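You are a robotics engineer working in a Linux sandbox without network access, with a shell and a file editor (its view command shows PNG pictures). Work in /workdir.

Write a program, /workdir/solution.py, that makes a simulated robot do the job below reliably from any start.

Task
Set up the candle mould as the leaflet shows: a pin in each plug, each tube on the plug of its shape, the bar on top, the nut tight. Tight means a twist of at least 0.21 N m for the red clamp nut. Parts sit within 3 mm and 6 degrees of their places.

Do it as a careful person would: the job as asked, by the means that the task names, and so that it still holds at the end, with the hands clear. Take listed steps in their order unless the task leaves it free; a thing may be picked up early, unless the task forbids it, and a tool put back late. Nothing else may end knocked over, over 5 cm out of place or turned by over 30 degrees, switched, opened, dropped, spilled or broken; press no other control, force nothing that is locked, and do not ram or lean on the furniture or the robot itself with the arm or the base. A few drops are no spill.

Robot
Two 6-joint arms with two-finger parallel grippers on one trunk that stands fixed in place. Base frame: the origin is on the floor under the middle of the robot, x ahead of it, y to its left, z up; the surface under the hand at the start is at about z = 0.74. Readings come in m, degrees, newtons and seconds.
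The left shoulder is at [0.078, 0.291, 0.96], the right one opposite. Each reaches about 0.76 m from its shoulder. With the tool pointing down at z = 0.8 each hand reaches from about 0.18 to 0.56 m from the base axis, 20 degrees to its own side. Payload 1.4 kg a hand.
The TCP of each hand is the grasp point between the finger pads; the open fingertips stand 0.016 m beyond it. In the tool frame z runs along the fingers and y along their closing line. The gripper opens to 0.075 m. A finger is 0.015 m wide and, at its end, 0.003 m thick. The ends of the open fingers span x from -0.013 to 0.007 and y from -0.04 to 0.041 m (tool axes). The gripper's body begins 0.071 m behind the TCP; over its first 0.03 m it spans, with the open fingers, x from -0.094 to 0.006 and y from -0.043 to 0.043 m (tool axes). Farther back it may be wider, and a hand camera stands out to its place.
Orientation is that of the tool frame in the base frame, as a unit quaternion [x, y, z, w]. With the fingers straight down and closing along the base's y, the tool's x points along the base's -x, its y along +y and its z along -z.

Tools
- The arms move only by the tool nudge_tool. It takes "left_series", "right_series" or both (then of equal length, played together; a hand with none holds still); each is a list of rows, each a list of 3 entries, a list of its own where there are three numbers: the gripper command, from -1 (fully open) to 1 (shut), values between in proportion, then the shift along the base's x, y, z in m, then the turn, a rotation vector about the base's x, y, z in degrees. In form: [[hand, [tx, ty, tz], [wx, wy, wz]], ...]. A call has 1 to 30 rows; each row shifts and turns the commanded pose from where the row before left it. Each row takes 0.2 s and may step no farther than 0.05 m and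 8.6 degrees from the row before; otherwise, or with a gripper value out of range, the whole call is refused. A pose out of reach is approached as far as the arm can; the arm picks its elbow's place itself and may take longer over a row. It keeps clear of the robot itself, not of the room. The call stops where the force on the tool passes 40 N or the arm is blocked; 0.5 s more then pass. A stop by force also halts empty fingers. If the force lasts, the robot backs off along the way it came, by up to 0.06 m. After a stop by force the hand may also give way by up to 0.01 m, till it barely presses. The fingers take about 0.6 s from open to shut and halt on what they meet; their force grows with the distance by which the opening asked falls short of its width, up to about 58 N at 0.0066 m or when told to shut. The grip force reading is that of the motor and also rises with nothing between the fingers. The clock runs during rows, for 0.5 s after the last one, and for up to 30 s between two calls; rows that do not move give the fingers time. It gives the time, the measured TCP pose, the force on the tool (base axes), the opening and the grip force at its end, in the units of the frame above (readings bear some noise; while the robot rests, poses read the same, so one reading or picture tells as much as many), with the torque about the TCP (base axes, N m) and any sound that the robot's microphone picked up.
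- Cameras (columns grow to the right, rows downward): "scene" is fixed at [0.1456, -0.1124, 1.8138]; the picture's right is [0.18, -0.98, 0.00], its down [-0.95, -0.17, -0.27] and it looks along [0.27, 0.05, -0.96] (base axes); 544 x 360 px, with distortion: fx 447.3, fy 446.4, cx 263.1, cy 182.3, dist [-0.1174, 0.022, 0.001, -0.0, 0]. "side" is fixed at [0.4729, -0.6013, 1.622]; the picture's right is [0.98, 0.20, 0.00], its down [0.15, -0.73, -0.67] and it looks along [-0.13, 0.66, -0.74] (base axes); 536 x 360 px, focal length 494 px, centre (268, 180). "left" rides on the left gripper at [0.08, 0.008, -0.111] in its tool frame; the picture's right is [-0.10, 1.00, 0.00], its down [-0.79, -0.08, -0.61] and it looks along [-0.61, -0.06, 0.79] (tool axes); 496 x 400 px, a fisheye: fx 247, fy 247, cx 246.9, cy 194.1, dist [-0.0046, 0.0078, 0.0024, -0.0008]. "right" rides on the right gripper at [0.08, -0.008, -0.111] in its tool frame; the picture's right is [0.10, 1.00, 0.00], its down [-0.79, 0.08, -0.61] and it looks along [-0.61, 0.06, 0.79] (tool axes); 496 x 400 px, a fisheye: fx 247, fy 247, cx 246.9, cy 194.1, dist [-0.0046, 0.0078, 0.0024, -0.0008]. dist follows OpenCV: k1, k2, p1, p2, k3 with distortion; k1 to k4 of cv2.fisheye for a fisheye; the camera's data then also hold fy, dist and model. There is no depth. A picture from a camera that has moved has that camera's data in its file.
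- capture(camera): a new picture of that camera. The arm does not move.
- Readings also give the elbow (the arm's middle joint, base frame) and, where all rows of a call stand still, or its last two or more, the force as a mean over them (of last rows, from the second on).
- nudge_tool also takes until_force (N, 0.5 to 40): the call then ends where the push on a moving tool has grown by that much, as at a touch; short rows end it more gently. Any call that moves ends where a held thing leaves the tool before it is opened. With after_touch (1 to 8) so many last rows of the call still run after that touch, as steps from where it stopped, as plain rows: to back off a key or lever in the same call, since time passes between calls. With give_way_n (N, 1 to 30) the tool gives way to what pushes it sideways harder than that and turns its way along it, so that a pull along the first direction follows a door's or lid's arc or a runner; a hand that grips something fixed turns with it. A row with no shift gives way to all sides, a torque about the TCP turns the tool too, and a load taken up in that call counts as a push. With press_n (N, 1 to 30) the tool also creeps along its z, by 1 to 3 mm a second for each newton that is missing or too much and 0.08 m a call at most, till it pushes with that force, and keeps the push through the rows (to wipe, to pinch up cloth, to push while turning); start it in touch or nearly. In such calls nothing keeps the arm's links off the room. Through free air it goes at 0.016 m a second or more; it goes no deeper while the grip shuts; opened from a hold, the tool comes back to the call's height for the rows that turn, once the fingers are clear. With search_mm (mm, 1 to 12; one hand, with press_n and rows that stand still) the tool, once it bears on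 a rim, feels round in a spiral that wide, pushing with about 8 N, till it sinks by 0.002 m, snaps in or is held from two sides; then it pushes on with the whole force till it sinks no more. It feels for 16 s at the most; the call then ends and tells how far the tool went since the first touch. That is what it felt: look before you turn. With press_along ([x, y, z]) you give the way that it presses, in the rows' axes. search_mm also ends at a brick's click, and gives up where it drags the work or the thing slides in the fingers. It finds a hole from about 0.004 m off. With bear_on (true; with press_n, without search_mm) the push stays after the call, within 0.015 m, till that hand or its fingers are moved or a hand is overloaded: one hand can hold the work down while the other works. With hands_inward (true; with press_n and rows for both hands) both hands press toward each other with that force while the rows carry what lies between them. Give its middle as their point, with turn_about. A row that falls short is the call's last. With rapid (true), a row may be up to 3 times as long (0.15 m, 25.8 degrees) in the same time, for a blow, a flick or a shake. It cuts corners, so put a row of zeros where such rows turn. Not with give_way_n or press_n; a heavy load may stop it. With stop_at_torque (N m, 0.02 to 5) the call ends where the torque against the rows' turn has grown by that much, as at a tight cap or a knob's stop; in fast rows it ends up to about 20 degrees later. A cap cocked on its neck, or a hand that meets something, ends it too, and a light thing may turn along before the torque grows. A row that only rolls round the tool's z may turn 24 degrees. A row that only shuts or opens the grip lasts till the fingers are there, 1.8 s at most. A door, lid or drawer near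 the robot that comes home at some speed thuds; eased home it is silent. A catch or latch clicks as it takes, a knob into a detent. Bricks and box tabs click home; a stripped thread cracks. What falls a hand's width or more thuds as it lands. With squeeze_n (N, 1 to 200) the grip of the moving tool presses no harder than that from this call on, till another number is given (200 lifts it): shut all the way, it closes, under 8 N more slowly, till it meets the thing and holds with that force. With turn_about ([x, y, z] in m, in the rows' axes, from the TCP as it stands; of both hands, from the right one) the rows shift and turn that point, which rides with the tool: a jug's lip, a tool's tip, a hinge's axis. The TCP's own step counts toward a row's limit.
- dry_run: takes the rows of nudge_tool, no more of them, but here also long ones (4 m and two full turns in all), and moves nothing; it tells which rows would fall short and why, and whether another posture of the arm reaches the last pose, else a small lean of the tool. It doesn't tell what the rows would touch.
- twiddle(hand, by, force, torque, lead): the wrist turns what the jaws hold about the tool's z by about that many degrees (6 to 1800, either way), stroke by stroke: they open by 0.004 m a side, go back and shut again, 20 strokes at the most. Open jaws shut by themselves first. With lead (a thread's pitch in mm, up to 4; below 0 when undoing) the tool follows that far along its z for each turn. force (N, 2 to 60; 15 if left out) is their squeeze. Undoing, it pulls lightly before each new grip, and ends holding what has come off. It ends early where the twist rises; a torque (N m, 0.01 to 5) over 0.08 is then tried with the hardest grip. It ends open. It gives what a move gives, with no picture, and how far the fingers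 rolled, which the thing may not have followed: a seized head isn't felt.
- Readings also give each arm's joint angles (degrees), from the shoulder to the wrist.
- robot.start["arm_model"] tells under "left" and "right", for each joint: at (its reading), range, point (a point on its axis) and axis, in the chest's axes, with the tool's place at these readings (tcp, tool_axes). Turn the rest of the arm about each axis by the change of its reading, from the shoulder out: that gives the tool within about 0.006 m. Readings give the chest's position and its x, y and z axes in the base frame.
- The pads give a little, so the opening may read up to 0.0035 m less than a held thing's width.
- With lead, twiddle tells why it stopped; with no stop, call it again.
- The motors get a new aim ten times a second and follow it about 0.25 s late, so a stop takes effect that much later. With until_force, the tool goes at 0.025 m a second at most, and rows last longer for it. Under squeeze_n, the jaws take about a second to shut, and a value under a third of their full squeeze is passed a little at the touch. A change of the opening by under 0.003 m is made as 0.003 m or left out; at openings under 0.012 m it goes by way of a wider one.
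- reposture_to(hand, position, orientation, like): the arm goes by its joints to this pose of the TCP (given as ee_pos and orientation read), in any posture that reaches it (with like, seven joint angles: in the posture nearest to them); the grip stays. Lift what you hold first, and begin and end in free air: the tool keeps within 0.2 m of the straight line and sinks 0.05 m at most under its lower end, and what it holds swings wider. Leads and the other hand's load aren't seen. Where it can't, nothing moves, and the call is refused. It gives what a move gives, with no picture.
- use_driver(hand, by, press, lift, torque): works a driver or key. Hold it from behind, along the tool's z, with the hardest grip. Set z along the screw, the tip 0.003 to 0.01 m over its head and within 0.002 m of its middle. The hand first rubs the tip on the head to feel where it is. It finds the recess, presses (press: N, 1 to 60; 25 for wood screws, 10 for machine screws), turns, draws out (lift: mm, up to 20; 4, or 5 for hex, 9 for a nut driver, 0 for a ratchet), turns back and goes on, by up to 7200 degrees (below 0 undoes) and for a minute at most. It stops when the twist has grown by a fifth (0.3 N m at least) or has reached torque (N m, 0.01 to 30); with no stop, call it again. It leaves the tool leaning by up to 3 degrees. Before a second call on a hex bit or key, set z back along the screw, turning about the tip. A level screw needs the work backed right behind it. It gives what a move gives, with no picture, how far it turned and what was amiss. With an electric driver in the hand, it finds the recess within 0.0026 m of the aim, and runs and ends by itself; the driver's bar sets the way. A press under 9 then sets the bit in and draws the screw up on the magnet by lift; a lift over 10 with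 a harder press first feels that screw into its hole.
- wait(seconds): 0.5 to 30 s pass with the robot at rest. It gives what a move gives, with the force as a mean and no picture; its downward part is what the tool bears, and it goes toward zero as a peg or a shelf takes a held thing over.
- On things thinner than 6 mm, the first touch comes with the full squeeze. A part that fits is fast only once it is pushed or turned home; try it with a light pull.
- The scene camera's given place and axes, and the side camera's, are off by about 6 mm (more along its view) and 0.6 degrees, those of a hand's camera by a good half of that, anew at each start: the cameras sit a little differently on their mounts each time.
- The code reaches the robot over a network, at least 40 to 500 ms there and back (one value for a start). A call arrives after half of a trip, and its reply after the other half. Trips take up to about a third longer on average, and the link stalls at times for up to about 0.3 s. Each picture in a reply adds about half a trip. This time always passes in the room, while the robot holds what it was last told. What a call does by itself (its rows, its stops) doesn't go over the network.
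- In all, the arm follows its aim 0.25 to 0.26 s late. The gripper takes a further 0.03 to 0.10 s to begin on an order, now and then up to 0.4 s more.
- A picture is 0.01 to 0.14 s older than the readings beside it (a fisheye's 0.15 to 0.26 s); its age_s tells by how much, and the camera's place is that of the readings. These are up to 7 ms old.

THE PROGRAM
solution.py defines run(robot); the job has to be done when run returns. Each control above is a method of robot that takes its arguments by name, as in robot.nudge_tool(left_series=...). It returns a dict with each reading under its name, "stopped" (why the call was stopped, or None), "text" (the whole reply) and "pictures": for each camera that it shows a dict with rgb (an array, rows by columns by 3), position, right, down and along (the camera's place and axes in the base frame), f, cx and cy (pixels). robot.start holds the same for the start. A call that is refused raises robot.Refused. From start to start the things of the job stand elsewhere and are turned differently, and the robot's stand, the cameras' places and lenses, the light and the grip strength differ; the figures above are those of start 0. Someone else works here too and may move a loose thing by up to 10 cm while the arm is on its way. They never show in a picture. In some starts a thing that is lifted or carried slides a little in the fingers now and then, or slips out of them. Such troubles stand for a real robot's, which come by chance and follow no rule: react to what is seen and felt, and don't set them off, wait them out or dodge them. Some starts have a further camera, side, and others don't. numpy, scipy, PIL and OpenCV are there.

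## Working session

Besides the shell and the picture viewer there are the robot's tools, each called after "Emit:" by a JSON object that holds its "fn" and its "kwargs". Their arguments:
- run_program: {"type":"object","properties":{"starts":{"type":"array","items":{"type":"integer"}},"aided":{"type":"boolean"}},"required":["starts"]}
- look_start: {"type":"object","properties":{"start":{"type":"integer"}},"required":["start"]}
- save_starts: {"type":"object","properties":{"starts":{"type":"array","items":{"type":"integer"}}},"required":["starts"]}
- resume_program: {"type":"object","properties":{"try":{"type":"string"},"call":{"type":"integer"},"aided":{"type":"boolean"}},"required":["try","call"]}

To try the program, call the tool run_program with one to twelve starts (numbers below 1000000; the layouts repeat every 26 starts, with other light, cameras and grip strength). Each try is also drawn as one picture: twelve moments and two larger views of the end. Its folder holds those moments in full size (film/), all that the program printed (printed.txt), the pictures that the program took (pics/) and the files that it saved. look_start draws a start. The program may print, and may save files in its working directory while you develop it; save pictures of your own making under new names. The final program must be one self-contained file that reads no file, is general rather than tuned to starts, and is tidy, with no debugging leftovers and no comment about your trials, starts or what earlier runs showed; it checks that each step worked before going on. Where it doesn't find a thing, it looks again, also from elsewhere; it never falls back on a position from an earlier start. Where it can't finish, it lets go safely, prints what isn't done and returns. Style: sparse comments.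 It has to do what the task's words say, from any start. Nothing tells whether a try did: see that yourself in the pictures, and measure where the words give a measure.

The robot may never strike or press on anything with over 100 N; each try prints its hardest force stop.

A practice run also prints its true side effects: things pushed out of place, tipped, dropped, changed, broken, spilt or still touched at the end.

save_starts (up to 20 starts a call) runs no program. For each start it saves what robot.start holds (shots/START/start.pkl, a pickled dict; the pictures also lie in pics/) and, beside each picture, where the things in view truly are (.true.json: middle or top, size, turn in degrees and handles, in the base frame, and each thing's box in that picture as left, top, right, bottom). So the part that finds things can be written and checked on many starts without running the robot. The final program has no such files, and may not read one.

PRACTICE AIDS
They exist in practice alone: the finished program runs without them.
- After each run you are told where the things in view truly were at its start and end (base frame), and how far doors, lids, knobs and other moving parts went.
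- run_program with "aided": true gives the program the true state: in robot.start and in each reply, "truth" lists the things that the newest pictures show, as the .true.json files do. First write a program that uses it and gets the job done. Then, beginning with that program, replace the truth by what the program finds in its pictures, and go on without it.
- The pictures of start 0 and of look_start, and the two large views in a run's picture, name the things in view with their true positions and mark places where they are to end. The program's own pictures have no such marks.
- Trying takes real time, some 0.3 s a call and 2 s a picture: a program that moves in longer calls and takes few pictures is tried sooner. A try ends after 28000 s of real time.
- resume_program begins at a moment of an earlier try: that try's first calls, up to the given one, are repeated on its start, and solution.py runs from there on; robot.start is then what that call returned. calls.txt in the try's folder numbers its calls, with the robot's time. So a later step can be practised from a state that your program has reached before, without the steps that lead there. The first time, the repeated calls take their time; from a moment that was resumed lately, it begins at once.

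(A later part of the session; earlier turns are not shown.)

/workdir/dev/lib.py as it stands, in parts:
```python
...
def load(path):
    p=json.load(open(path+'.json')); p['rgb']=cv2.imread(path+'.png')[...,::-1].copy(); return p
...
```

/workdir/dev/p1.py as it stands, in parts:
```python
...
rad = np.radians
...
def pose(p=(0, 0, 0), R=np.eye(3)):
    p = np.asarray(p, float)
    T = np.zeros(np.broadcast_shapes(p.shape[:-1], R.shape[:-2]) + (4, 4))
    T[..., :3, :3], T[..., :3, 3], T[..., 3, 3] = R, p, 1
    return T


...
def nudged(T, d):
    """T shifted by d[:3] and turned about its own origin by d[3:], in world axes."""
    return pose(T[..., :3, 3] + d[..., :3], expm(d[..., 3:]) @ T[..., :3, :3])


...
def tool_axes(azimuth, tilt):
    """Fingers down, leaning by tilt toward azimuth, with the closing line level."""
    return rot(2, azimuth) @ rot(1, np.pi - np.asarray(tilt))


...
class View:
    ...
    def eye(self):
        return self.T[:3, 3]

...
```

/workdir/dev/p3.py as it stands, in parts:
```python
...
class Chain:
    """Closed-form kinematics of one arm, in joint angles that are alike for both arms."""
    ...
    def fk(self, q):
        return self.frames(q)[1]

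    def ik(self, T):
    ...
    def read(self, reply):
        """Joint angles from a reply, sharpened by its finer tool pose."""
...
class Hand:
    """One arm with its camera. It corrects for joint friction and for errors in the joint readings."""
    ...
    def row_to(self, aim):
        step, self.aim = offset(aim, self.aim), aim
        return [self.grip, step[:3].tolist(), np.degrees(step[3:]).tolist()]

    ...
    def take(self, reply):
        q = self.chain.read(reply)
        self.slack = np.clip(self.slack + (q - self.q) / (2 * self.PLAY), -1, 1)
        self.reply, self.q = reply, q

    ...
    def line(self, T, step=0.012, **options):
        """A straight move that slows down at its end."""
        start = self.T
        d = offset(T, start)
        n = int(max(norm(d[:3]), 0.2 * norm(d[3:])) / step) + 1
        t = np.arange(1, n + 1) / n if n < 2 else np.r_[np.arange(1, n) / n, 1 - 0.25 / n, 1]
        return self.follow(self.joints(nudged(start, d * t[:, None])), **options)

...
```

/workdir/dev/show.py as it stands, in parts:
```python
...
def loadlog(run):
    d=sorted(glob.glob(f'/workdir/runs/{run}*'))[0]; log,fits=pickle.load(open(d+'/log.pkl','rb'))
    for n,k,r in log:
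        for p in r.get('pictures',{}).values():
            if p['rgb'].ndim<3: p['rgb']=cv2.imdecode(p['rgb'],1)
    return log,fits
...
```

View /tmp/a.png

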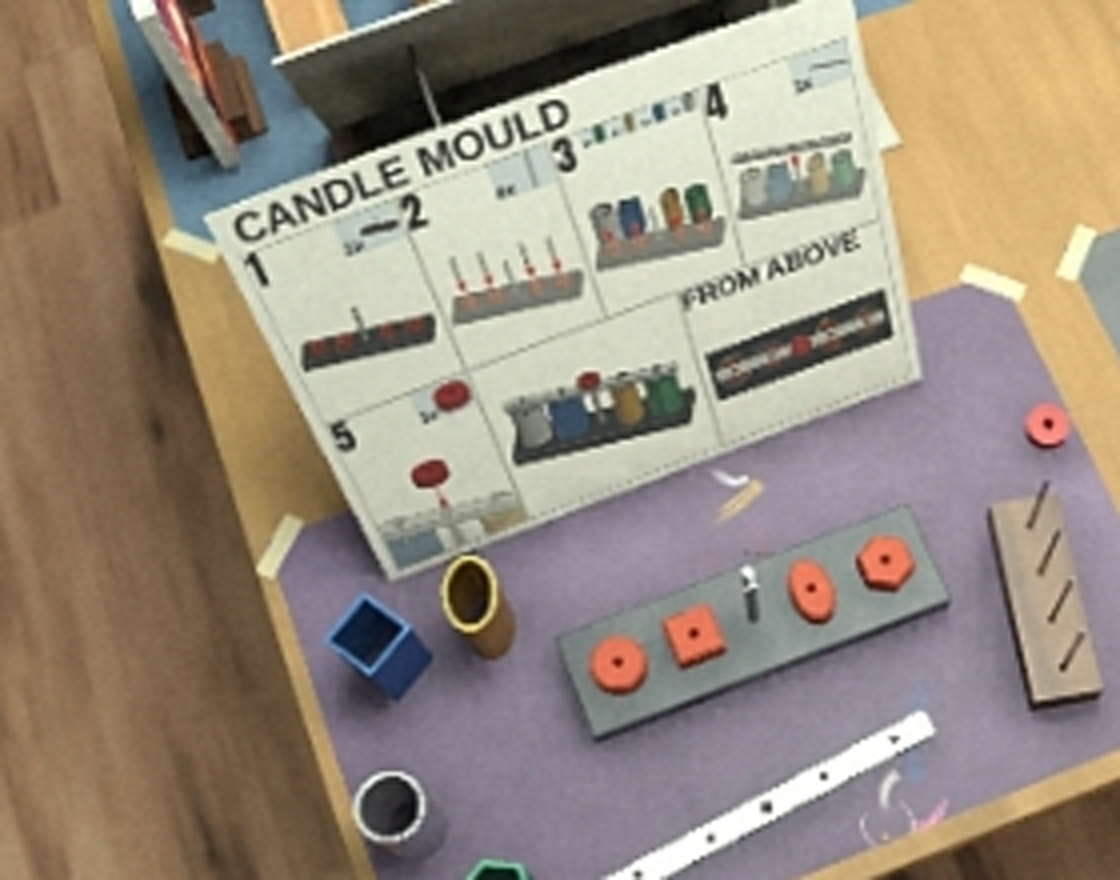

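```bash
cd /workdir/dev; cat > sv1.py <<'E'
from show import *
log,fits=loadlog(sys.argv[1])
class R: pass
r=R(); r.start=log[0][2]
ch={s:Chain(r.start,s) for s in('left','right')}
aim={s:ch[s].fk(ch[s].read(r.start)) for s in ch}; q={s:ch[s].read(r.start) for s in ch}; qc={s:q[s].copy() for s in ch}
np.set_printoptions(precision=2,suppress=True,linewidth=200,formatter={'float':lambda x:'%5.2f'%x})
a,b=int(sys.argv[2]),int(sys.argv[3])
for i,(n,k,rep) in enumerate(log):
    if n!='nudge_tool': continue
    for s in ch:
        if s+'_series' in k:
            for g,t,w in k[s+'_series']: aim[s]=nudged(aim[s],np.r_[t,rad(w)])
            q1=ch[s].read(rep); c1=ch[s].ik(aim[s])
            if a<=i<=b: print(i,s[0],len(k[s+'_series']),'dcmd',np.degrees(c1-qc[s]),'dq',np.degrees(q1-q[s]),'lead',np.degrees(c1-q1))
            q[s],qc[s]=q1,c1
E
python3 sv1.py 007 92 106; echo; python3 sv1.py 007 122 137; echo; python3 sv1.py 007 177 209
```

```text
92 r 12 dcmd [12.49 27.94 -40.24 12.44 -5.86 -13.41] dq [12.72 26.08 -39.59 13.19 -5.52 -13.10] lead [-0.19  1.18 -1.55 -0.05 -0.34 -0.29]
94 r 6 dcmd [-0.15  2.98  2.87 -3.34  0.42  0.10] dq [-0.19  3.30  1.17 -3.12  0.02 -0.09] lead [-0.15  0.86  0.15 -0.26  0.05 -0.10]
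95 r 2 dcmd [ 0.04 -1.71 -0.19 -0.09  0.04  0.10] dq [-0.08 -0.04 -0.02 -0.21  0.06 -0.04] lead [-0.03 -0.81 -0.02 -0.15  0.04  0.03]
97 r 2 dcmd [ 0.92 -1.15  2.52 -2.96  0.99 -0.38] dq [ 0.37 -0.81  1.72 -2.17  0.58 -0.25] lead [ 0.52 -1.15  0.78 -0.94  0.45 -0.09]
98 r 2 dcmd [ 0.14 -0.30  0.47 -0.57  0.08  0.76] dq [ 0.24 -0.68  0.91 -0.79 -0.02  0.09] lead [ 0.43 -0.76  0.35 -0.72  0.56  0.58]
99 r 2 dcmd [-0.62  1.93 -1.96  0.17  0.10  0.11] dq [-0.12  0.13 -0.39 -0.10  0.42  0.20] lead [-0.07  1.05 -1.23 -0.45  0.24  0.48]
100 r 2 dcmd [ 0.07  0.19  0.23  1.07 -0.80 -0.70] dq [ 0.08  0.19 -0.02  0.00 -0.09 -0.04] lead [-0.08  1.05 -0.98  0.62 -0.48 -0.17]
101 r 2 dcmd [-0.01  0.05  1.51  0.14 -0.22 -0.00] dq [-0.20  0.23  0.51  0.16 -0.54 -0.26] lead [ 0.11  0.87  0.02  0.59 -0.15  0.09]
102 r 2 dcmd [ 0.48 -1.91 -1.86 -0.10  0.80  0.63] dq [ 0.22 -0.13 -0.92  0.29  0.32  0.26] lead [ 0.36 -0.91 -0.91  0.20  0.33  0.46]
103 r 2 dcmd [-0.55 -0.10  1.74 -1.18 -0.02 -0.09] dq [-0.22 -0.32  0.72 -1.05 -0.02  0.03] lead [ 0.03 -0.69  0.11  0.06  0.32  0.35]
104 r 6 dcmd [ 0.51  2.73  0.58 -1.13  0.05 -0.25] dq [ 0.34  1.07  0.74 -0.92  0.03  0.02] lead [ 0.20  0.97 -0.05 -0.15  0.34  0.08]
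105 r 7 dcmd [-0.50  1.49  1.36 -2.72 -0.19 -0.26] dq [-0.23  1.05  0.67 -1.69 -0.03 -0.03] lead [-0.07  1.41  0.64 -1.17  0.19 -0.15]

123 r 6 dcmd [ 0.57  2.56  3.39 -3.71  0.49  0.68] dq [ 0.39  2.89  2.22 -4.07  0.06  0.41] lead [ 0.21  0.78  0.15 -0.24  0.29  0.20]
124 r 2 dcmd [-0.73 -1.89 -1.72  1.22  0.06 -0.61] dq [-0.35 -0.09 -2.13  1.75 -0.00 -0.19] lead [-0.17 -1.02  0.56 -0.77  0.35 -0.21]
125 r 2 dcmd [-0.07 -0.14  1.94 -1.36  0.07 -0.09] dq [-0.09 -0.12  1.70 -1.69  0.01  0.00] lead [-0.15 -1.04  0.80 -0.45  0.41 -0.30]
126 r 2 dcmd [ 0.04 -0.05 -0.11  0.52  0.06 -0.09] dq [-0.00  0.00 -0.02  0.21  0.01 -0.15] lead [-0.10 -1.10  0.70 -0.14  0.46 -0.25]
128 r 4 dcmd [ 1.10 -1.48  3.55 -4.45  1.20 -0.40] dq [ 0.67 -1.72  3.83 -3.89  1.20 -0.38] lead [ 0.33 -0.86  0.42 -0.70  0.46 -0.27]
129 r 2 dcmd [ 0.07  1.96 -0.87 -0.18 -0.06  0.05] dq [ 0.01  0.16 -0.07 -0.21  0.00 -0.18] lead [ 0.39  0.95 -0.37 -0.67  0.40 -0.03]
130 r 2 dcmd [ 0.06  0.12 -0.29  0.01 -0.05  0.69] dq [ 0.01  0.36 -0.23 -0.09 -0.01  0.07] lead [ 0.44  0.71 -0.43 -0.57  0.36  0.59]
131 r 2 dcmd [ 0.06 -1.93 -0.12  0.41 -0.03  0.13] dq [ 0.21 -0.17 -0.25  0.03  0.16  0.43] lead [ 0.29 -1.05 -0.30 -0.19  0.17  0.29]
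132 r 2 dcmd [-0.67 -0.10  0.83  0.07 -0.66 -0.92] dq [-0.24 -0.44  0.12  0.02 -0.06 -0.44] lead [-0.14 -0.71  0.41 -0.14 -0.43 -0.19]
133 r 2 dcmd [ 0.01  1.94 -0.02  0.02 -0.13  0.76] dq [-0.05  0.63  0.33 -0.07 -0.30  0.30] lead [-0.07  0.61  0.06 -0.05 -0.27  0.27]
134 r 2 dcmd [ 0.05 -1.78 -0.73  0.03  0.92 -0.72] dq [-0.04 -0.11 -0.20  0.10  0.30 -0.47] lead [ 0.02 -1.06 -0.47 -0.12  0.36  0.02]
135 r 5 dcmd [ 0.17  2.31  1.56 -2.08 -0.73  0.69] dq [ 0.10  0.21  0.89 -1.31 -0.22  0.40] lead [ 0.09  1.04  0.20 -0.89 -0.15  0.31]
136 r 8 dcmd [-0.08  1.38  1.12 -2.57  0.61 -0.23] dq [-0.02  0.99  1.20 -2.12 -0.07 -0.00] lead [ 0.03  1.43  0.12 -1.35  0.52  0.09]

177 l 23 dcmd [-58.58 55.19 -21.86 -29.62 -16.10 -36.85] dq [-58.32 54.55 -22.19 -28.25 -15.59 -36.40] lead [-0.14  0.74  0.16 -1.01 -0.33 -0.13]
179 l 4 dcmd [ 0.23  1.58  3.01 -3.06 -0.49  0.87] dq [ 0.05  1.95  2.22 -3.02 -0.63  0.51] lead [ 0.04  0.36  0.95 -1.05 -0.19  0.23]
181 l 2 dcmd [ 0.56 -1.16  0.08 -0.08  1.10 -1.04] dq [ 0.36 -0.03  0.07 -0.42  0.64 -0.42] lead [ 0.24 -0.77  0.95 -0.71  0.27 -0.39]
182 l 2 dcmd [-0.66 -0.27  0.05  1.80 -1.03 -0.18] dq [-0.18 -0.08  0.51  0.72 -0.64 -0.36] lead [-0.24 -0.97  0.49  0.37 -0.11 -0.21]
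183 l 2 dcmd [ 0.05 -0.22 -1.12 -1.68  0.87  0.93] dq [-0.04 -0.04 -0.52 -0.50  0.31  0.66] lead [-0.15 -1.15 -0.11 -0.81  0.45  0.05]
184 l 2 dcmd [ 0.07 -0.19  0.06  1.46 -0.04 -1.00] dq [ 0.11 -0.00 -0.68  0.62  0.18 -0.35] lead [-0.19 -1.33  0.64  0.02  0.23 -0.60]
185 l 2 dcmd [-0.03 -0.18  0.72 -1.55 -0.65 -0.14] dq [-0.08 -0.05  0.10 -0.62 -0.09 -0.32] lead [-0.15 -1.46  1.25 -0.90 -0.33 -0.42]
186 l 2 dcmd [ 0.03 -0.14  0.49  1.23 -0.13  0.77] dq [ 0.01 -0.56  1.17  0.17 -0.12  0.30] lead [-0.13 -1.04  0.58  0.16 -0.34  0.05]
187 l 2 dcmd [ 0.02  1.62 -1.23 -0.13 -0.04 -0.71] dq [-0.04  0.10 -0.39  0.11 -0.17 -0.43] lead [-0.07  0.48 -0.26 -0.08 -0.20 -0.23]
188 l 7 dcmd [ 0.13  2.84  4.00 -6.82  0.72  0.73] dq [ 0.14  2.85  2.71 -6.00  0.15  0.22] lead [-0.08  0.46  1.03 -0.89  0.38  0.28]
189 l 2 dcmd [-0.27  0.06  0.30  0.18  0.12  0.08] dq [-0.13  0.08  0.71 -0.19  0.02  0.13] lead [-0.23  0.45  0.61 -0.52  0.47  0.23]
190 l 2 dcmd [ 0.06 -0.14 -1.19  0.99  0.04 -0.09] dq [-0.01  0.03 -0.21  0.40  0.16 -0.02] lead [-0.16  0.28 -0.37  0.07  0.36  0.16]
191 l 2 dcmd [ 0.06 -0.16 -0.14 -1.18 -0.80 -0.06] dq [ 0.01  0.00 -0.70 -0.11 -0.11 -0.02] lead [-0.10  0.11  0.18 -1.00 -0.34  0.12]
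192 l 2 dcmd [ 0.04 -0.14  1.21 -0.04 -0.07 -0.03] dq [-0.00 -0.03  0.39 -0.51 -0.10  0.01] lead [-0.06  0.01  1.00 -0.53 -0.31  0.08]
193 l 2 dcmd [ 0.04 -0.08  0.15  1.28  0.08 -0.03] dq [ 0.17  0.05  0.61  0.65 -0.01 -0.01] lead [-0.19 -0.13  0.54  0.10 -0.22  0.05]
194 l 2 dcmd [-0.19 -0.95 -1.05 -0.99  0.08 -0.02] dq [-0.24 -0.10 -0.53 -0.33 -0.02 -0.01] lead [-0.14 -0.98  0.02 -0.56 -0.12  0.05]
195 l 2 dcmd [ 0.00  0.00  0.00  0.00  0.00  0.00] dq [-0.02  0.03 -0.05 -0.28 -0.08 -0.00] lead [-0.12 -1.01  0.07 -0.27 -0.05  0.05]
196 l 8 dcmd [ 0.08 -2.41 -2.95  5.78  0.05 -0.13] dq [ 0.03 -1.97 -2.30  5.39 -0.00  0.03] lead [-0.07 -1.45 -0.58  0.11  0.00 -0.10]
197 l 4 dcmd [ 0.07 -0.85 -1.77  3.74  0.01  0.04] dq [ 0.08 -0.63 -2.31  4.02  0.11 -0.01] lead [-0.08 -1.66 -0.04 -0.16 -0.10 -0.04]
199 l 30 dcmd [-19.16  8.90 -39.51 33.69 39.09 97.03] dq [-19.21  8.21 -39.29 33.42 38.60 96.89] lead [-0.02 -0.97 -0.26  0.11  0.39  0.10]
200 l 6 dcmd [ 0.08 -3.32  9.67 -2.46 -0.11 -0.08] dq [ 0.01 -2.87  8.50 -1.72 -0.10 -0.10] lead [ 0.05 -1.42  0.91 -0.63  0.37  0.11]
202 l 14 dcmd [-0.57  1.68 20.10 -19.48 -1.30  0.44] dq [-0.31 -0.24 20.90 -19.58 -0.70  0.31] lead [-0.21  0.51  0.12 -0.53 -0.23  0.25]
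203 l 2 dcmd [-0.05  0.21 -1.11  0.70  0.77 -0.03] dq [-0.09  0.72 -0.81  0.48  0.11 -0.00] lead [-0.16 -0.00 -0.19 -0.31  0.43  0.22]
204 l 2 dcmd [ 0.05 -2.03  0.05 -0.72 -0.01 -0.02] dq [ 0.04 -0.10 -0.08 -0.39  0.04  0.12] lead [-0.15 -1.94 -0.06 -0.65  0.38  0.07]
205 l 2 dcmd [ 0.01 -0.33  0.52  0.09 -0.04 -0.51] dq [ 0.06 -0.70  0.08 -0.33  0.02 -0.08] lead [-0.20 -1.57  0.38 -0.23  0.32 -0.35]
206 l 2 dcmd [-0.06  1.97  0.02  0.41 -0.05 -0.07] dq [-0.05  0.10 -0.00  0.29 -0.07 -0.04] lead [-0.21  0.29  0.40 -0.11  0.33 -0.38]
207 l 2 dcmd [ 0.01  0.19  0.02  0.09  0.01  0.00] dq [-0.04  0.48 -0.01  0.21 -0.02  0.01] lead [-0.16  0.01  0.42 -0.22  0.37 -0.39]
208 l 2 dcmd [ 0.04 -1.95  0.02 -0.56  0.14 -0.04] dq [ 0.07 -0.16  0.10 -0.21  0.09  0.00] lead [-0.19 -1.79  0.34 -0.58  0.41 -0.43]
```

```bash
cd /workdir/dev; cat > e_step.py <<'E'
import pickle
def run(robot):
    H=[Hand(robot,s) for s in('left','right')]; out=[]
    def go(cmds,tag):
        k={h.side+'_series':[h.row_to(h.chain.fk(c)) for c in cs] for h,cs in zip(H,cmds)}
        r=robot.nudge_tool(**k)
        for h in H: h.take(r)
        out.append((tag,r['time'],[np.array(c) for c in cmds],[h.q.copy() for h in H]))
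    def wait(t):
        r=robot.wait(seconds=t)
        for h in H: h.take(r)
        out.append(('wait',r['time'],[np.array([c]) for c in C],[h.q.copy() for h in H]))
    C=[h.chain.ik(pose((0.40,0.3*k,1.04),tool_axes(0,rad(20)))) for h,k in zip(H,(1,-1))]
    go([np.linspace(h.q,c,14) for h,c in zip(H,C)],'start')
    E=np.eye(6)
    for j,band in((2,.72),(1,.85),(3,.5),(0,.27),(4,.47)):
        for rev,fwd in zip((1.0,1.5,2.0,2.5,3.2),(.1,.2,.3,.5,.8)):
            t=np.r_[-1,-2,-3,-3,-2.2,-1.5,-1,-.6,-.3,0][:,None]
            go([c+rad(t)*E[j]*band*1.6 for c in C],'pre %d'%j)
            wait(.5)
            D=[C[0]-rad(rev*band)*E[j],C[1]+rad(fwd)*E[j]]; C0=C; C=D
            go([[c] for c in C],'step %d'%j)
            wait(.5)
            go([[c] for c in C],'zero')
            wait(1.5)
            C=C0
    pickle.dump(out,open('out.pkl','wb'))
E
cat p1.py p2.py p3.py e_step.py > ../solution.py
```

```text
(no output)
```

Emit:
{"fn": "run_program", "kwargs": {"starts": [0,8], "aided": true}}

```text
start 0: the program ran to its end; ended at 264 s after 151 calls; force stops 0; side effects: none; picture: runs/008_start0/film.png
truly, at the start (base frame, m): wick pin middle [0.395, -0.145, 0.793], turned -57.0 degrees; wick pin middle [0.425, -0.126, 0.793], turned -57.0 degrees; wick pin middle [0.455, -0.106, 0.793], turned -57.0 degrees; wick pin middle [0.485, -0.087, 0.793], turned -57.0 degrees; round mould tube middle [0.568, 0.186, 0.775], turned 140.0 degrees; square mould tube middle [0.353, 0.316, 0.775], turned 22.0 degrees; oval mould tube middle [0.565, 0.085, 0.775], turned -101.0 degrees; hexagonal mould tube middle [0.517, 0.406, 0.775], turned 115.0 degrees; wick bar middle [0.331, 0.132, 0.745], turned 83.0 degrees; red clamp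 nut middle [0.558, -0.028, 0.747], turned -121.0 degrees; indigo ring tile middle [0.349, -0.415, 0.754], turned -82.0 degrees; orange ring tile middle [0.349, -0.327, 0.754], turned -82.0 degrees; magenta ring tile middle [0.423, -0.415, 0.754], turned -98.0 degrees; candle mould base middle [0.48, 0.145, 0.796], turned -90.0 degrees; yellow ring tile middle [0.423, -0.327, 0.754], turned -98.0 degrees; green ring tile middle [0.349, -0.239, 0.754], turned -98.0 degrees
truly, at the end (base frame, m): wick pin middle [0.395, -0.145, 0.793], turned -57.0 degrees; wick pin middle [0.425, -0.126, 0.793], turned -57.0 degrees; wick pin middle [0.455, -0.106, 0.793], turned -57.0 degrees; wick pin middle [0.485, -0.087, 0.793], turned -57.0 degrees; round mould tube middle [0.568, 0.186, 0.775], turned 140.0 degrees; square mould tube middle [0.353, 0.316, 0.775], turned 22.0 degrees; oval mould tube middle [0.565, 0.085, 0.775], turned -101.0 degrees; hexagonal mould tube middle [0.517, 0.406, 0.775], turned 115.0 degrees; wick bar middle [0.331, 0.132, 0.745], turned 83.0 degrees; red clamp nut middle [0.558, -0.028, 0.747], turned -121.0 degrees; yellow ring tile middle [0.423, -0.327, 0.754], turned -98.0 degrees; orange ring tile middle [0.349, -0.327, 0.754], turned -82.0 degrees; teal ring tile middle [0.423, -0.239, 0.754], turned -86.0 degrees; green ring tile middle [0.349, -0.239, 0.754], turned -98.0 degrees; lime ring tile middle [0.497, -0.327, 0.754], turned -90.0 degrees; violet ring tile middle [0.497, -0.239, 0.754], turned -90.0 degrees

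start 8: the program ran to its end; ended at 228 s after 151 calls; force stops 0; side effects: none; picture: runs/008_start8/film.png
truly, at the start (base frame, m): wick pin middle [0.364, -0.192, 0.793], turned -102.0 degrees; wick pin middle [0.399, -0.199, 0.793], turned -102.0 degrees; wick pin middle [0.434, -0.207, 0.793], turned -102.0 degrees; wick pin middle [0.47, -0.214, 0.793], turned -102.0 degrees; round mould tube middle [0.432, 0.268, 0.775], turned 111.0 degrees; square mould tube middle [0.552, 0.245, 0.775], turned -58.0 degrees; oval mould tube middle [0.553, 0.171, 0.775], turned -105.0 degrees; hexagonal mould tube middle [0.351, 0.221, 0.775], turned -87.0 degrees; wick bar middle [0.352, 0.035, 0.745], turned -83.0 degrees; red clamp nut middle [0.541, -0.261, 0.747], turned 30.0 degrees; orange ring tile middle [0.349, -0.477, 0.754], turned -82.0 degrees; green ring tile middle [0.349, -0.389, 0.754], turned -98.0 degrees; indigo ring tile middle [0.349, -0.565, 0.754], turned -82.0 degrees; yellow ring tile middle [0.423, -0.477, 0.754], turned -98.0 degrees; teal ring tile middle [0.423, -0.389, 0.754], turned -86.0 degrees; magenta ring tile middle [0.423, -0.565, 0.754], turned -98.0 degrees
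truly, at the end (base frame, m): wick pin middle [0.364, -0.192, 0.793], turned -102.0 degrees; wick pin middle [0.399, -0.199, 0.793], turned -102.0 degrees; wick pin middle [0.434, -0.207, 0.793], turned -102.0 degrees; wick pin middle [0.47, -0.214, 0.793], turned -102.0 degrees; round mould tube middle [0.432, 0.268, 0.775], turned 111.0 degrees; square mould tube middle [0.552, 0.245, 0.775], turned -58.0 degrees; oval mould tube middle [0.553, 0.171, 0.775], turned -105.0 degrees; hexagonal mould tube middle [0.351, 0.221, 0.775], turned -87.0 degrees; wick bar middle [0.352, 0.035, 0.745], turned -83.0 degrees; red clamp nut middle [0.541, -0.261, 0.747], turned 30.0 degrees; wick pin block middle [0.416, -0.201, 0.753], turned -102.0 degrees; teal ring tile middle [0.423, -0.389, 0.754], turned -86.0 degrees; green ring tile middle [0.349, -0.389, 0.754], turned -98.0 degrees; violet ring tile middle [0.497, -0.389, 0.754], turned -90.0 degrees; yellow ring tile middle [0.423, -0.477, 0.754], turned -98.0 degrees; orange ring tile middle [0.349, -0.477, 0.754], turned -82.0 degrees
```

```bash
cd /workdir/dev; cat > sv2.py <<'E'
import pickle,numpy as np,sys
np.set_printoptions(formatter={'float':lambda x:'%5.2f'%x},linewidth=200)
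for run in sys.argv[1:]:
    o=pickle.load(open(f'../runs/{run}/out.pkl','rb'))[1:]
    for k in range(0,len(o),6):
        g=o[k:k+6]; j=int(g[0][0][-1]); s=''
        for a in(0,1):
            c=np.degrees([x[2][a][-1][j] for x in g]); q=np.degrees([x[3][a][j] for x in g])
            oth=np.abs(np.degrees(g[-1][3][a]-g[1][3][a])); oth[j]=0
            s+=' | step %5.2f lead %s oth %.2f'%(c[2]-c[1],c-q,oth.max())
        print('J%d'%(j+1),s)
E
python3 sv2.py 008_start0 008_start8
```

```text
J3  | step -0.72 lead [ 0.43  0.43 -0.29 -0.28 -0.27 -0.20] oth 0.06 | step  0.10 lead [ 0.40  0.33  0.42  0.41  0.40  0.39] oth 0.03
J3  | step -1.08 lead [ 0.44  0.41 -0.66 -0.63 -0.62 -0.58] oth 0.06 | step  0.20 lead [ 0.60  0.59  0.73  0.72  0.72  0.73] oth 0.10
J3  | step -1.44 lead [ 0.63  0.63  0.00  0.06  0.07  0.08] oth 0.10 | step  0.30 lead [ 0.63  0.63  0.51  0.49  0.44  0.42] oth 0.14
J3  | step -1.80 lead [ 0.56  0.56 -0.29 -0.28 -0.27 -0.26] oth 0.14 | step  0.50 lead [ 0.80  0.80  0.51  0.51  0.50  0.50] oth 0.06
J3  | step -2.30 lead [ 0.62  0.55 -0.69 -0.68 -0.67 -0.60] oth 0.02 | step  0.80 lead [ 0.73  0.72  1.05  1.04  1.03  1.02] oth 0.17
J2  | step -0.85 lead [ 0.56  0.57 -0.26 -0.27 -0.26 -0.29] oth 0.15 | step  0.10 lead [ 0.57  0.40  0.50  0.50  0.50  0.49] oth 0.01
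J2  | step -1.28 lead [ 0.48  0.48 -0.79 -0.79 -0.78 -0.76] oth 0.13 | step  0.20 lead [ 0.68  0.67  0.18  0.19  0.18  0.18] oth 0.08
J2  | step -1.70 lead [ 0.64  0.66 -1.03 -1.05 -1.05 -1.05] oth 0.19 | step  0.30 lead [ 0.31  0.32  0.63  0.61  0.61  0.60] oth 0.05
J2  | step -2.12 lead [ 0.42  0.43 -1.22 -1.23 -1.22 -1.23] oth 0.26 | step  0.50 lead [ 0.38  0.38  0.69  0.70  0.68  0.63] oth 0.15
J2  | step -2.72 lead [ 0.30  0.30 -1.04 -0.63 -0.63 -0.63] oth 0.22 | step  0.80 lead [ 0.37  0.37  0.45  0.40  0.40  0.39] oth 0.13
J4  | step -0.50 lead [ 0.32  0.21 -0.30 -0.30 -0.29 -0.29] oth 0.12 | step  0.10 lead [ 0.14  0.13  0.23  0.23  0.23  0.22] oth 0.01
J4  | step -0.75 lead [ 0.40  0.37 -0.33 -0.33 -0.33 -0.35] oth 0.06 | step  0.20 lead [ 0.49  0.47  0.42  0.42  0.41  0.41] oth 0.11
J4  | step -1.00 lead [ 0.57  0.58 -0.42 -0.42 -0.42 -0.47] oth 0.07 | step  0.30 lead [ 0.40  0.40  0.41  0.40  0.43  0.42] oth 0.08
J4  | step -1.25 lead [ 0.11  0.08 -0.66 -0.68 -0.68 -0.68] oth 0.12 | step  0.50 lead [ 0.64  0.64  0.52  0.50  0.49  0.49] oth 0.05
J4  | step -1.60 lead [ 0.52  0.40 -0.41 -0.41 -0.41 -0.41] oth 0.05 | step  0.80 lead [ 0.30  0.30  0.37  0.30  0.29  0.29] oth 0.12
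J1  | step -0.27 lead [ 0.24  0.21  0.05  0.05  0.05  0.04] oth 0.08 | step  0.10 lead [ 0.36  0.33  0.32  0.32  0.32  0.31] oth 0.04
J1  | step -0.41 lead [ 0.28  0.27  0.01  0.02  0.02  0.02] oth 0.09 | step  0.20 lead [ 0.32  0.31  0.33  0.34  0.32  0.32] oth 0.09
J1  | step -0.54 lead [ 0.23  0.23 -0.15 -0.06 -0.06 -0.07] oth 0.02 | step  0.30 lead [ 0.23  0.25  0.29  0.28  0.28  0.27] oth 0.04
J1  | step -0.68 lead [ 0.31  0.31 -0.05 -0.08 -0.08 -0.07] oth 0.08 | step  0.50 lead [ 0.31  0.26  0.30  0.30  0.30  0.26] oth 0.07
J1  | step -0.86 lead [ 0.19  0.19 -0.23 -0.24 -0.23 -0.22] oth 0.05 | step  0.80 lead [ 0.31  0.31  0.28  0.28  0.27  0.27] oth 0.04
J5  | step -0.47 lead [ 0.52  0.59  0.22  0.13  0.13  0.13] oth 0.07 | step  0.10 lead [ 0.61  0.61  0.71  0.71  0.70  0.70] oth 0.01
J5  | step -0.70 lead [ 0.78  0.79  0.10  0.09  0.09  0.10] oth 0.18 | step  0.20 lead [ 0.73  0.73  0.21  0.31  0.30  0.30] oth 0.08
J5  | step -0.94 lead [ 0.29  0.35 -0.13 -0.18 -0.18 -0.14] oth 0.06 | step  0.30 lead [ 0.82  0.82  0.40  0.40  0.40  0.40] oth 0.09
J5  | step -1.17 lead [ 0.59  0.59 -0.29 -0.26 -0.26 -0.26] oth 0.03 | step  0.50 lead [ 0.72  0.72  0.51  0.51  0.51  0.51] oth 0.06
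J5  | step -1.50 lead [ 0.88  0.88 -0.42 -0.42 -0.42 -0.42] oth 0.20 | step  0.80 lead [ 0.77  0.77  0.71  0.72  0.72  0.72] oth 0.03
J3  | step -0.72 lead [ 0.50  0.50 -0.19 -0.19 -0.19 -0.12] oth 0.09 | step  0.10 lead [ 0.23  0.17  0.27  0.26  0.26  0.25] oth 0.01
J3  | step -1.08 lead [ 0.59  0.59 -0.47 -0.47 -0.47 -0.40] oth 0.09 | step  0.20 lead [ 1.20  1.19  0.89  0.88  0.88  0.87] oth 0.05
J3  | step -1.44 lead [ 0.29  0.32 -0.81 -0.53 -0.53 -0.46] oth 0.12 | step  0.30 lead [ 0.88  0.88  0.56  0.56  0.56  0.50] oth 0.10
J3  | step -1.80 lead [ 0.53  0.53 -0.61 -0.60 -0.59 -0.58] oth 0.10 | step  0.50 lead [ 0.97  0.97  0.57  0.56  0.55  0.55] oth 0.10
J3  | step -2.30 lead [ 0.80  0.80 -0.42 -0.40 -0.40 -0.39] oth 0.06 | step  0.80 lead [ 0.55  0.55  1.18  1.18  1.17  1.16] oth 0.12
J2  | step -0.85 lead [ 0.52  0.52 -0.32 -0.33 -0.33 -0.33] oth 0.02 | step  0.10 lead [-0.10 -0.10  0.06  0.01  0.01  0.01] oth 0.05
J2  | step -1.28 lead [ 0.30  0.30 -0.89 -0.84 -0.84 -0.84] oth 0.10 | step  0.20 lead [ 0.27  0.26  0.51  0.49  0.49  0.48] oth 0.09
J2  | step -1.70 lead [ 0.47  0.44 -0.99 -0.99 -0.99 -0.94] oth 0.11 | step  0.30 lead [ 0.68  0.68  0.45  0.45  0.44  0.44] oth 0.09
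J2  | step -2.12 lead [ 0.24  0.24 -1.24 -1.24 -1.24 -1.24] oth 0.12 | step  0.50 lead [ 0.47  0.46  0.28  0.28  0.28  0.27] oth 0.08
J2  | step -2.72 lead [ 0.29  0.29 -0.93 -0.93 -0.93 -0.93] oth 0.16 | step  0.80 lead [ 0.18  0.17  0.14  0.14  0.14  0.07] oth 0.05
J4  | step -0.50 lead [ 0.08 -0.01 -0.29 -0.29 -0.29 -0.29] oth 0.10 | step  0.10 lead [ 0.42  0.42 -0.02 -0.04 -0.04 -0.02] oth 0.10
J4  | step -0.75 lead [ 0.58  0.57 -0.18 -0.17 -0.17 -0.17] oth 0.06 | step  0.20 lead [ 0.57  0.57  0.46  0.46  0.46  0.49] oth 0.11
J4  | step -1.00 lead [ 0.28  0.28 -0.70 -0.70 -0.70 -0.70] oth 0.02 | step  0.30 lead [ 0.36  0.19  0.47  0.48  0.48  0.47] oth 0.06
J4  | step -1.25 lead [ 0.79  0.79 -0.38 -0.38 -0.36 -0.35] oth 0.10 | step  0.50 lead [ 0.27  0.27  0.47  0.46  0.46  0.46] oth 0.11
J4  | step -1.60 lead [ 0.36  0.36 -0.58 -0.58 -0.60 -0.60] oth 0.12 | step  0.80 lead [ 0.52  0.52  0.47  0.47  0.47  0.47] oth 0.06
J1  | step -0.27 lead [ 0.44  0.43  0.25  0.27  0.27  0.27] oth 0.09 | step  0.10 lead [-0.09 -0.09  0.01  0.00  0.00 -0.00] oth 0.03
J1  | step -0.41 lead [ 0.41  0.43  0.21  0.19  0.19  0.19] oth 0.06 | step  0.20 lead [-0.02 -0.03  0.10  0.10  0.10  0.09] oth 0.07
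J1  | step -0.54 lead [ 0.12  0.12 -0.23 -0.23 -0.23 -0.23] oth 0.05 | step  0.30 lead [ 0.11  0.11  0.29  0.25  0.25  0.24] oth 0.08
J1  | step -0.68 lead [ 0.14  0.16 -0.24 -0.27 -0.27 -0.26] oth 0.08 | step  0.50 lead [-0.09 -0.09  0.01  0.03  0.03  0.00] oth 0.07
J1  | step -0.86 lead [ 0.22  0.21 -0.35 -0.37 -0.37 -0.36] oth 0.10 | step  0.80 lead [ 0.00  0.00  0.03  0.01  0.01 -0.04] oth 0.07
J5  | step -0.47 lead [ 0.72  0.72  0.14  0.13  0.13  0.13] oth 0.21 | step  0.10 lead [ 0.46  0.46  0.53  0.53  0.53  0.53] oth 0.06
J5  | step -0.71 lead [ 0.44  0.42 -0.19 -0.19 -0.19 -0.18] oth 0.01 | step  0.20 lead [ 0.62  0.62  0.53  0.53  0.53  0.53] oth 0.03
J5  | step -0.94 lead [ 0.44  0.44 -0.16 -0.22 -0.22 -0.22] oth 0.13 | step  0.30 lead [ 0.73  0.73  0.75  0.75  0.75  0.75] oth 0.05
J5  | step -1.17 lead [ 0.94  0.94 -0.13 -0.13 -0.13 -0.13] oth 0.11 | step  0.50 lead [ 0.56  0.56  0.79  0.73  0.73  0.73] oth 0.04
J5  | step -1.50 lead [ 0.61  0.61  0.02  0.02  0.02  0.02] oth 0.06 | step  0.80 lead [ 0.83  0.83  0.62  0.62  0.62  0.62] oth 0.05
```

```bash
cd /workdir/dev; cat > e_step2.py <<'E'
import pickle
def run(robot):
    H=[Hand(robot,s) for s in('left','right')]; out=[]
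    def go(cmds,tag):
        k={h.side+'_series':[h.row_to(h.chain.fk(c)) for c in cs] for h,cs in zip(H,cmds)}
        r=robot.nudge_tool(**k)
        for h in H: h.take(r)
        out.append((tag,r['time'],[np.array(c) for c in cmds],[h.q.copy() for h in H],[r[h.side+'_ft_force'] for h in H]))
    C=[h.chain.ik(pose((0.40,0.3*k,1.04),tool_axes(0,rad(20)))) for h,k in zip(H,(1,-1))]
    go([np.linspace(h.q,c,14) for h,c in zip(H,C)],'start')
    D=[np.array([1,1,-1,-1,1,1.]),np.array([1,-1,1,-1,1,1.])]
    for step,rows in((.4,1),(.4,1),(.1,1),(.1,1),(.4,4),(.02,1)):
        n=24
        go([c+rad(np.linspace(0,-3,6))[:,None]*d for c,d in zip(C,D)],'back')
        go([c+rad(np.linspace(-3,0,6))[:,None]*d for c,d in zip(C,D)],'fwd')
        for i in range(n):
            go([c+rad(step*(i+np.arange(1,rows+1)/rows))[:,None]*d for c,d in zip(C,D)],'s')
        go([c+rad(np.linspace(step*n,0,8))[:,None]*d for c,d in zip(C,D)],'ret')
    pickle.dump(out,open('out.pkl','wb'))
E
cat p1.py p2.py p3.py e_step2.py > ../solution.py
```

```text
(no output)
```

Emit:
{"fn": "run_program", "kwargs": {"starts": [0], "aided": true}}

```text
start 0: the program ran to its end; ended at 222 s after 163 calls; force stops 0; side effects: none; picture: runs/009_start0/film.png
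truly, at the start (base frame, m): wick pin middle [0.395, -0.145, 0.793], turned -57.0 degrees; wick pin middle [0.425, -0.126, 0.793], turned -57.0 degrees; wick pin middle [0.455, -0.106, 0.793], turned -57.0 degrees; wick pin middle [0.485, -0.087, 0.793], turned -57.0 degrees; round mould tube middle [0.568, 0.186, 0.775], turned 140.0 degrees; square mould tube middle [0.353, 0.316, 0.775], turned 22.0 degrees; oval mould tube middle [0.565, 0.085, 0.775], turned -101.0 degrees; hexagonal mould tube middle [0.517, 0.406, 0.775], turned 115.0 degrees; wick bar middle [0.331, 0.132, 0.745], turned 83.0 degrees; red clamp nut middle [0.558, -0.028, 0.747], turned -121.0 degrees; indigo ring tile middle [0.349, -0.415, 0.754], turned -82.0 degrees; orange ring tile middle [0.349, -0.327, 0.754], turned -82.0 degrees; magenta ring tile middle [0.423, -0.415, 0.754], turned -98.0 degrees; candle mould base middle [0.48, 0.145, 0.796], turned -90.0 degrees; yellow ring tile middle [0.423, -0.327, 0.754], turned -98.0 degrees; green ring tile middle [0.349, -0.239, 0.754], turned -98.0 degrees
truly, at the end (base frame, m): wick pin middle [0.395, -0.145, 0.793], turned -57.0 degrees; wick pin middle [0.425, -0.126, 0.793], turned -57.0 degrees; wick pin middle [0.455, -0.106, 0.793], turned -57.0 degrees; wick pin middle [0.485, -0.087, 0.793], turned -57.0 degrees; round mould tube middle [0.568, 0.186, 0.775], turned 140.0 degrees; square mould tube middle [0.353, 0.316, 0.775], turned 22.0 degrees; oval mould tube middle [0.565, 0.085, 0.775], turned -101.0 degrees; hexagonal mould tube middle [0.517, 0.406, 0.775], turned 115.0 degrees; wick bar middle [0.331, 0.132, 0.745], turned 83.0 degrees; red clamp nut middle [0.558, -0.028, 0.747], turned -121.0 degrees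; yellow ring tile middle [0.423, -0.327, 0.754], turned -98.0 degrees; orange ring tile middle [0.349, -0.327, 0.754], turned -82.0 degrees; teal ring tile middle [0.423, -0.239, 0.754], turned -86.0 degrees; green ring tile middle [0.349, -0.239, 0.754], turned -98.0 degrees; lime ring tile middle [0.497, -0.327, 0.754], turned -90.0 degrees; violet ring tile middle [0.497, -0.239, 0.754], turned -90.0 degrees
```

```bash
cd /workdir/dev; cat plot.py; cat > sv3.py <<'E'
import pickle,numpy as np,sys,cv2
o=pickle.load(open(f'../runs/009_start0/out.pkl','rb'))[1:]
im=np.full((6*150,1500,3),255,np.uint8)
for a in(0,1):
  for j in range(6):
    y0=j*150+75; cv2.line(im,(a*750,y0),(a*750+740,y0),(200,200,200)); cv2.putText(im,'J%d'%(j+1),(a*750,y0-50),0,.5,(0,0,0))
    for b in range(6):
        g=o[b*27+1:b*27+26]; L=np.degrees([x[2][a][-1][j]-x[3][a][j] for x in g])
        pts=np.array([(a*750+10+b*122+i*4.7,y0-45*l) for i,l in enumerate(L)]).astype(np.int32)
        cv2.polylines(im,[pts],False,[(255,0,0),(0,0,255)][b%2],1,cv2.LINE_AA)
        for p in pts: cv2.circle(im,tuple(map(int,p)),2,(0,0,0),-1)
cv2.imwrite('/tmp/a.png',im)
E
python3 sv3.py
```

```text
import numpy as np, cv2
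COL=[(200,0,0),(0,0,220),(0,150,0),(200,0,200),(0,150,200),(0,0,0)]
def plot(series,w=1400,h=220,title=''):
    im=np.full((h,w,3),255,np.uint8)
    series=[(np.arange(len(s)),np.array(s)) if not isinstance(s,tuple) else s for s in series]
    X=np.concatenate([s[0] for s in series]);Y=np.concatenate([s[1] for s in series])
    x0,x1,y0,y1=np.nanmin(X),np.nanmax(X),np.nanmin(Y),np.nanmax(Y)
    f=lambda x,y:(int(50+(x-x0)/(x1-x0+1e-12)*(w-60)),int(h-15-(y-y0)/(y1-y0+1e-12)*(h-30)))
    for y in np.linspace(y0,y1,5):
        cv2.line(im,f(x0,y),f(x1,y),(220,220,220)); cv2.putText(im,'%.2f'%y,(0,f(x0,y)[1]+4),0,.4,(0,0,0))
    for k,(x,y) in enumerate(series):
        P=[f(a,b) for a,b in zip(x,y) if np.isfinite(b)]
        for a,b in zip(P,P[1:]): cv2.line(im,a,b,COL[k%6],1,cv2.LINE_AA)
        for a in P: cv2.circle(im,a,2,COL[k%6],-1)
    cv2.putText(im,title,(60,12),0,.45,(0,0,0))
    return im
```

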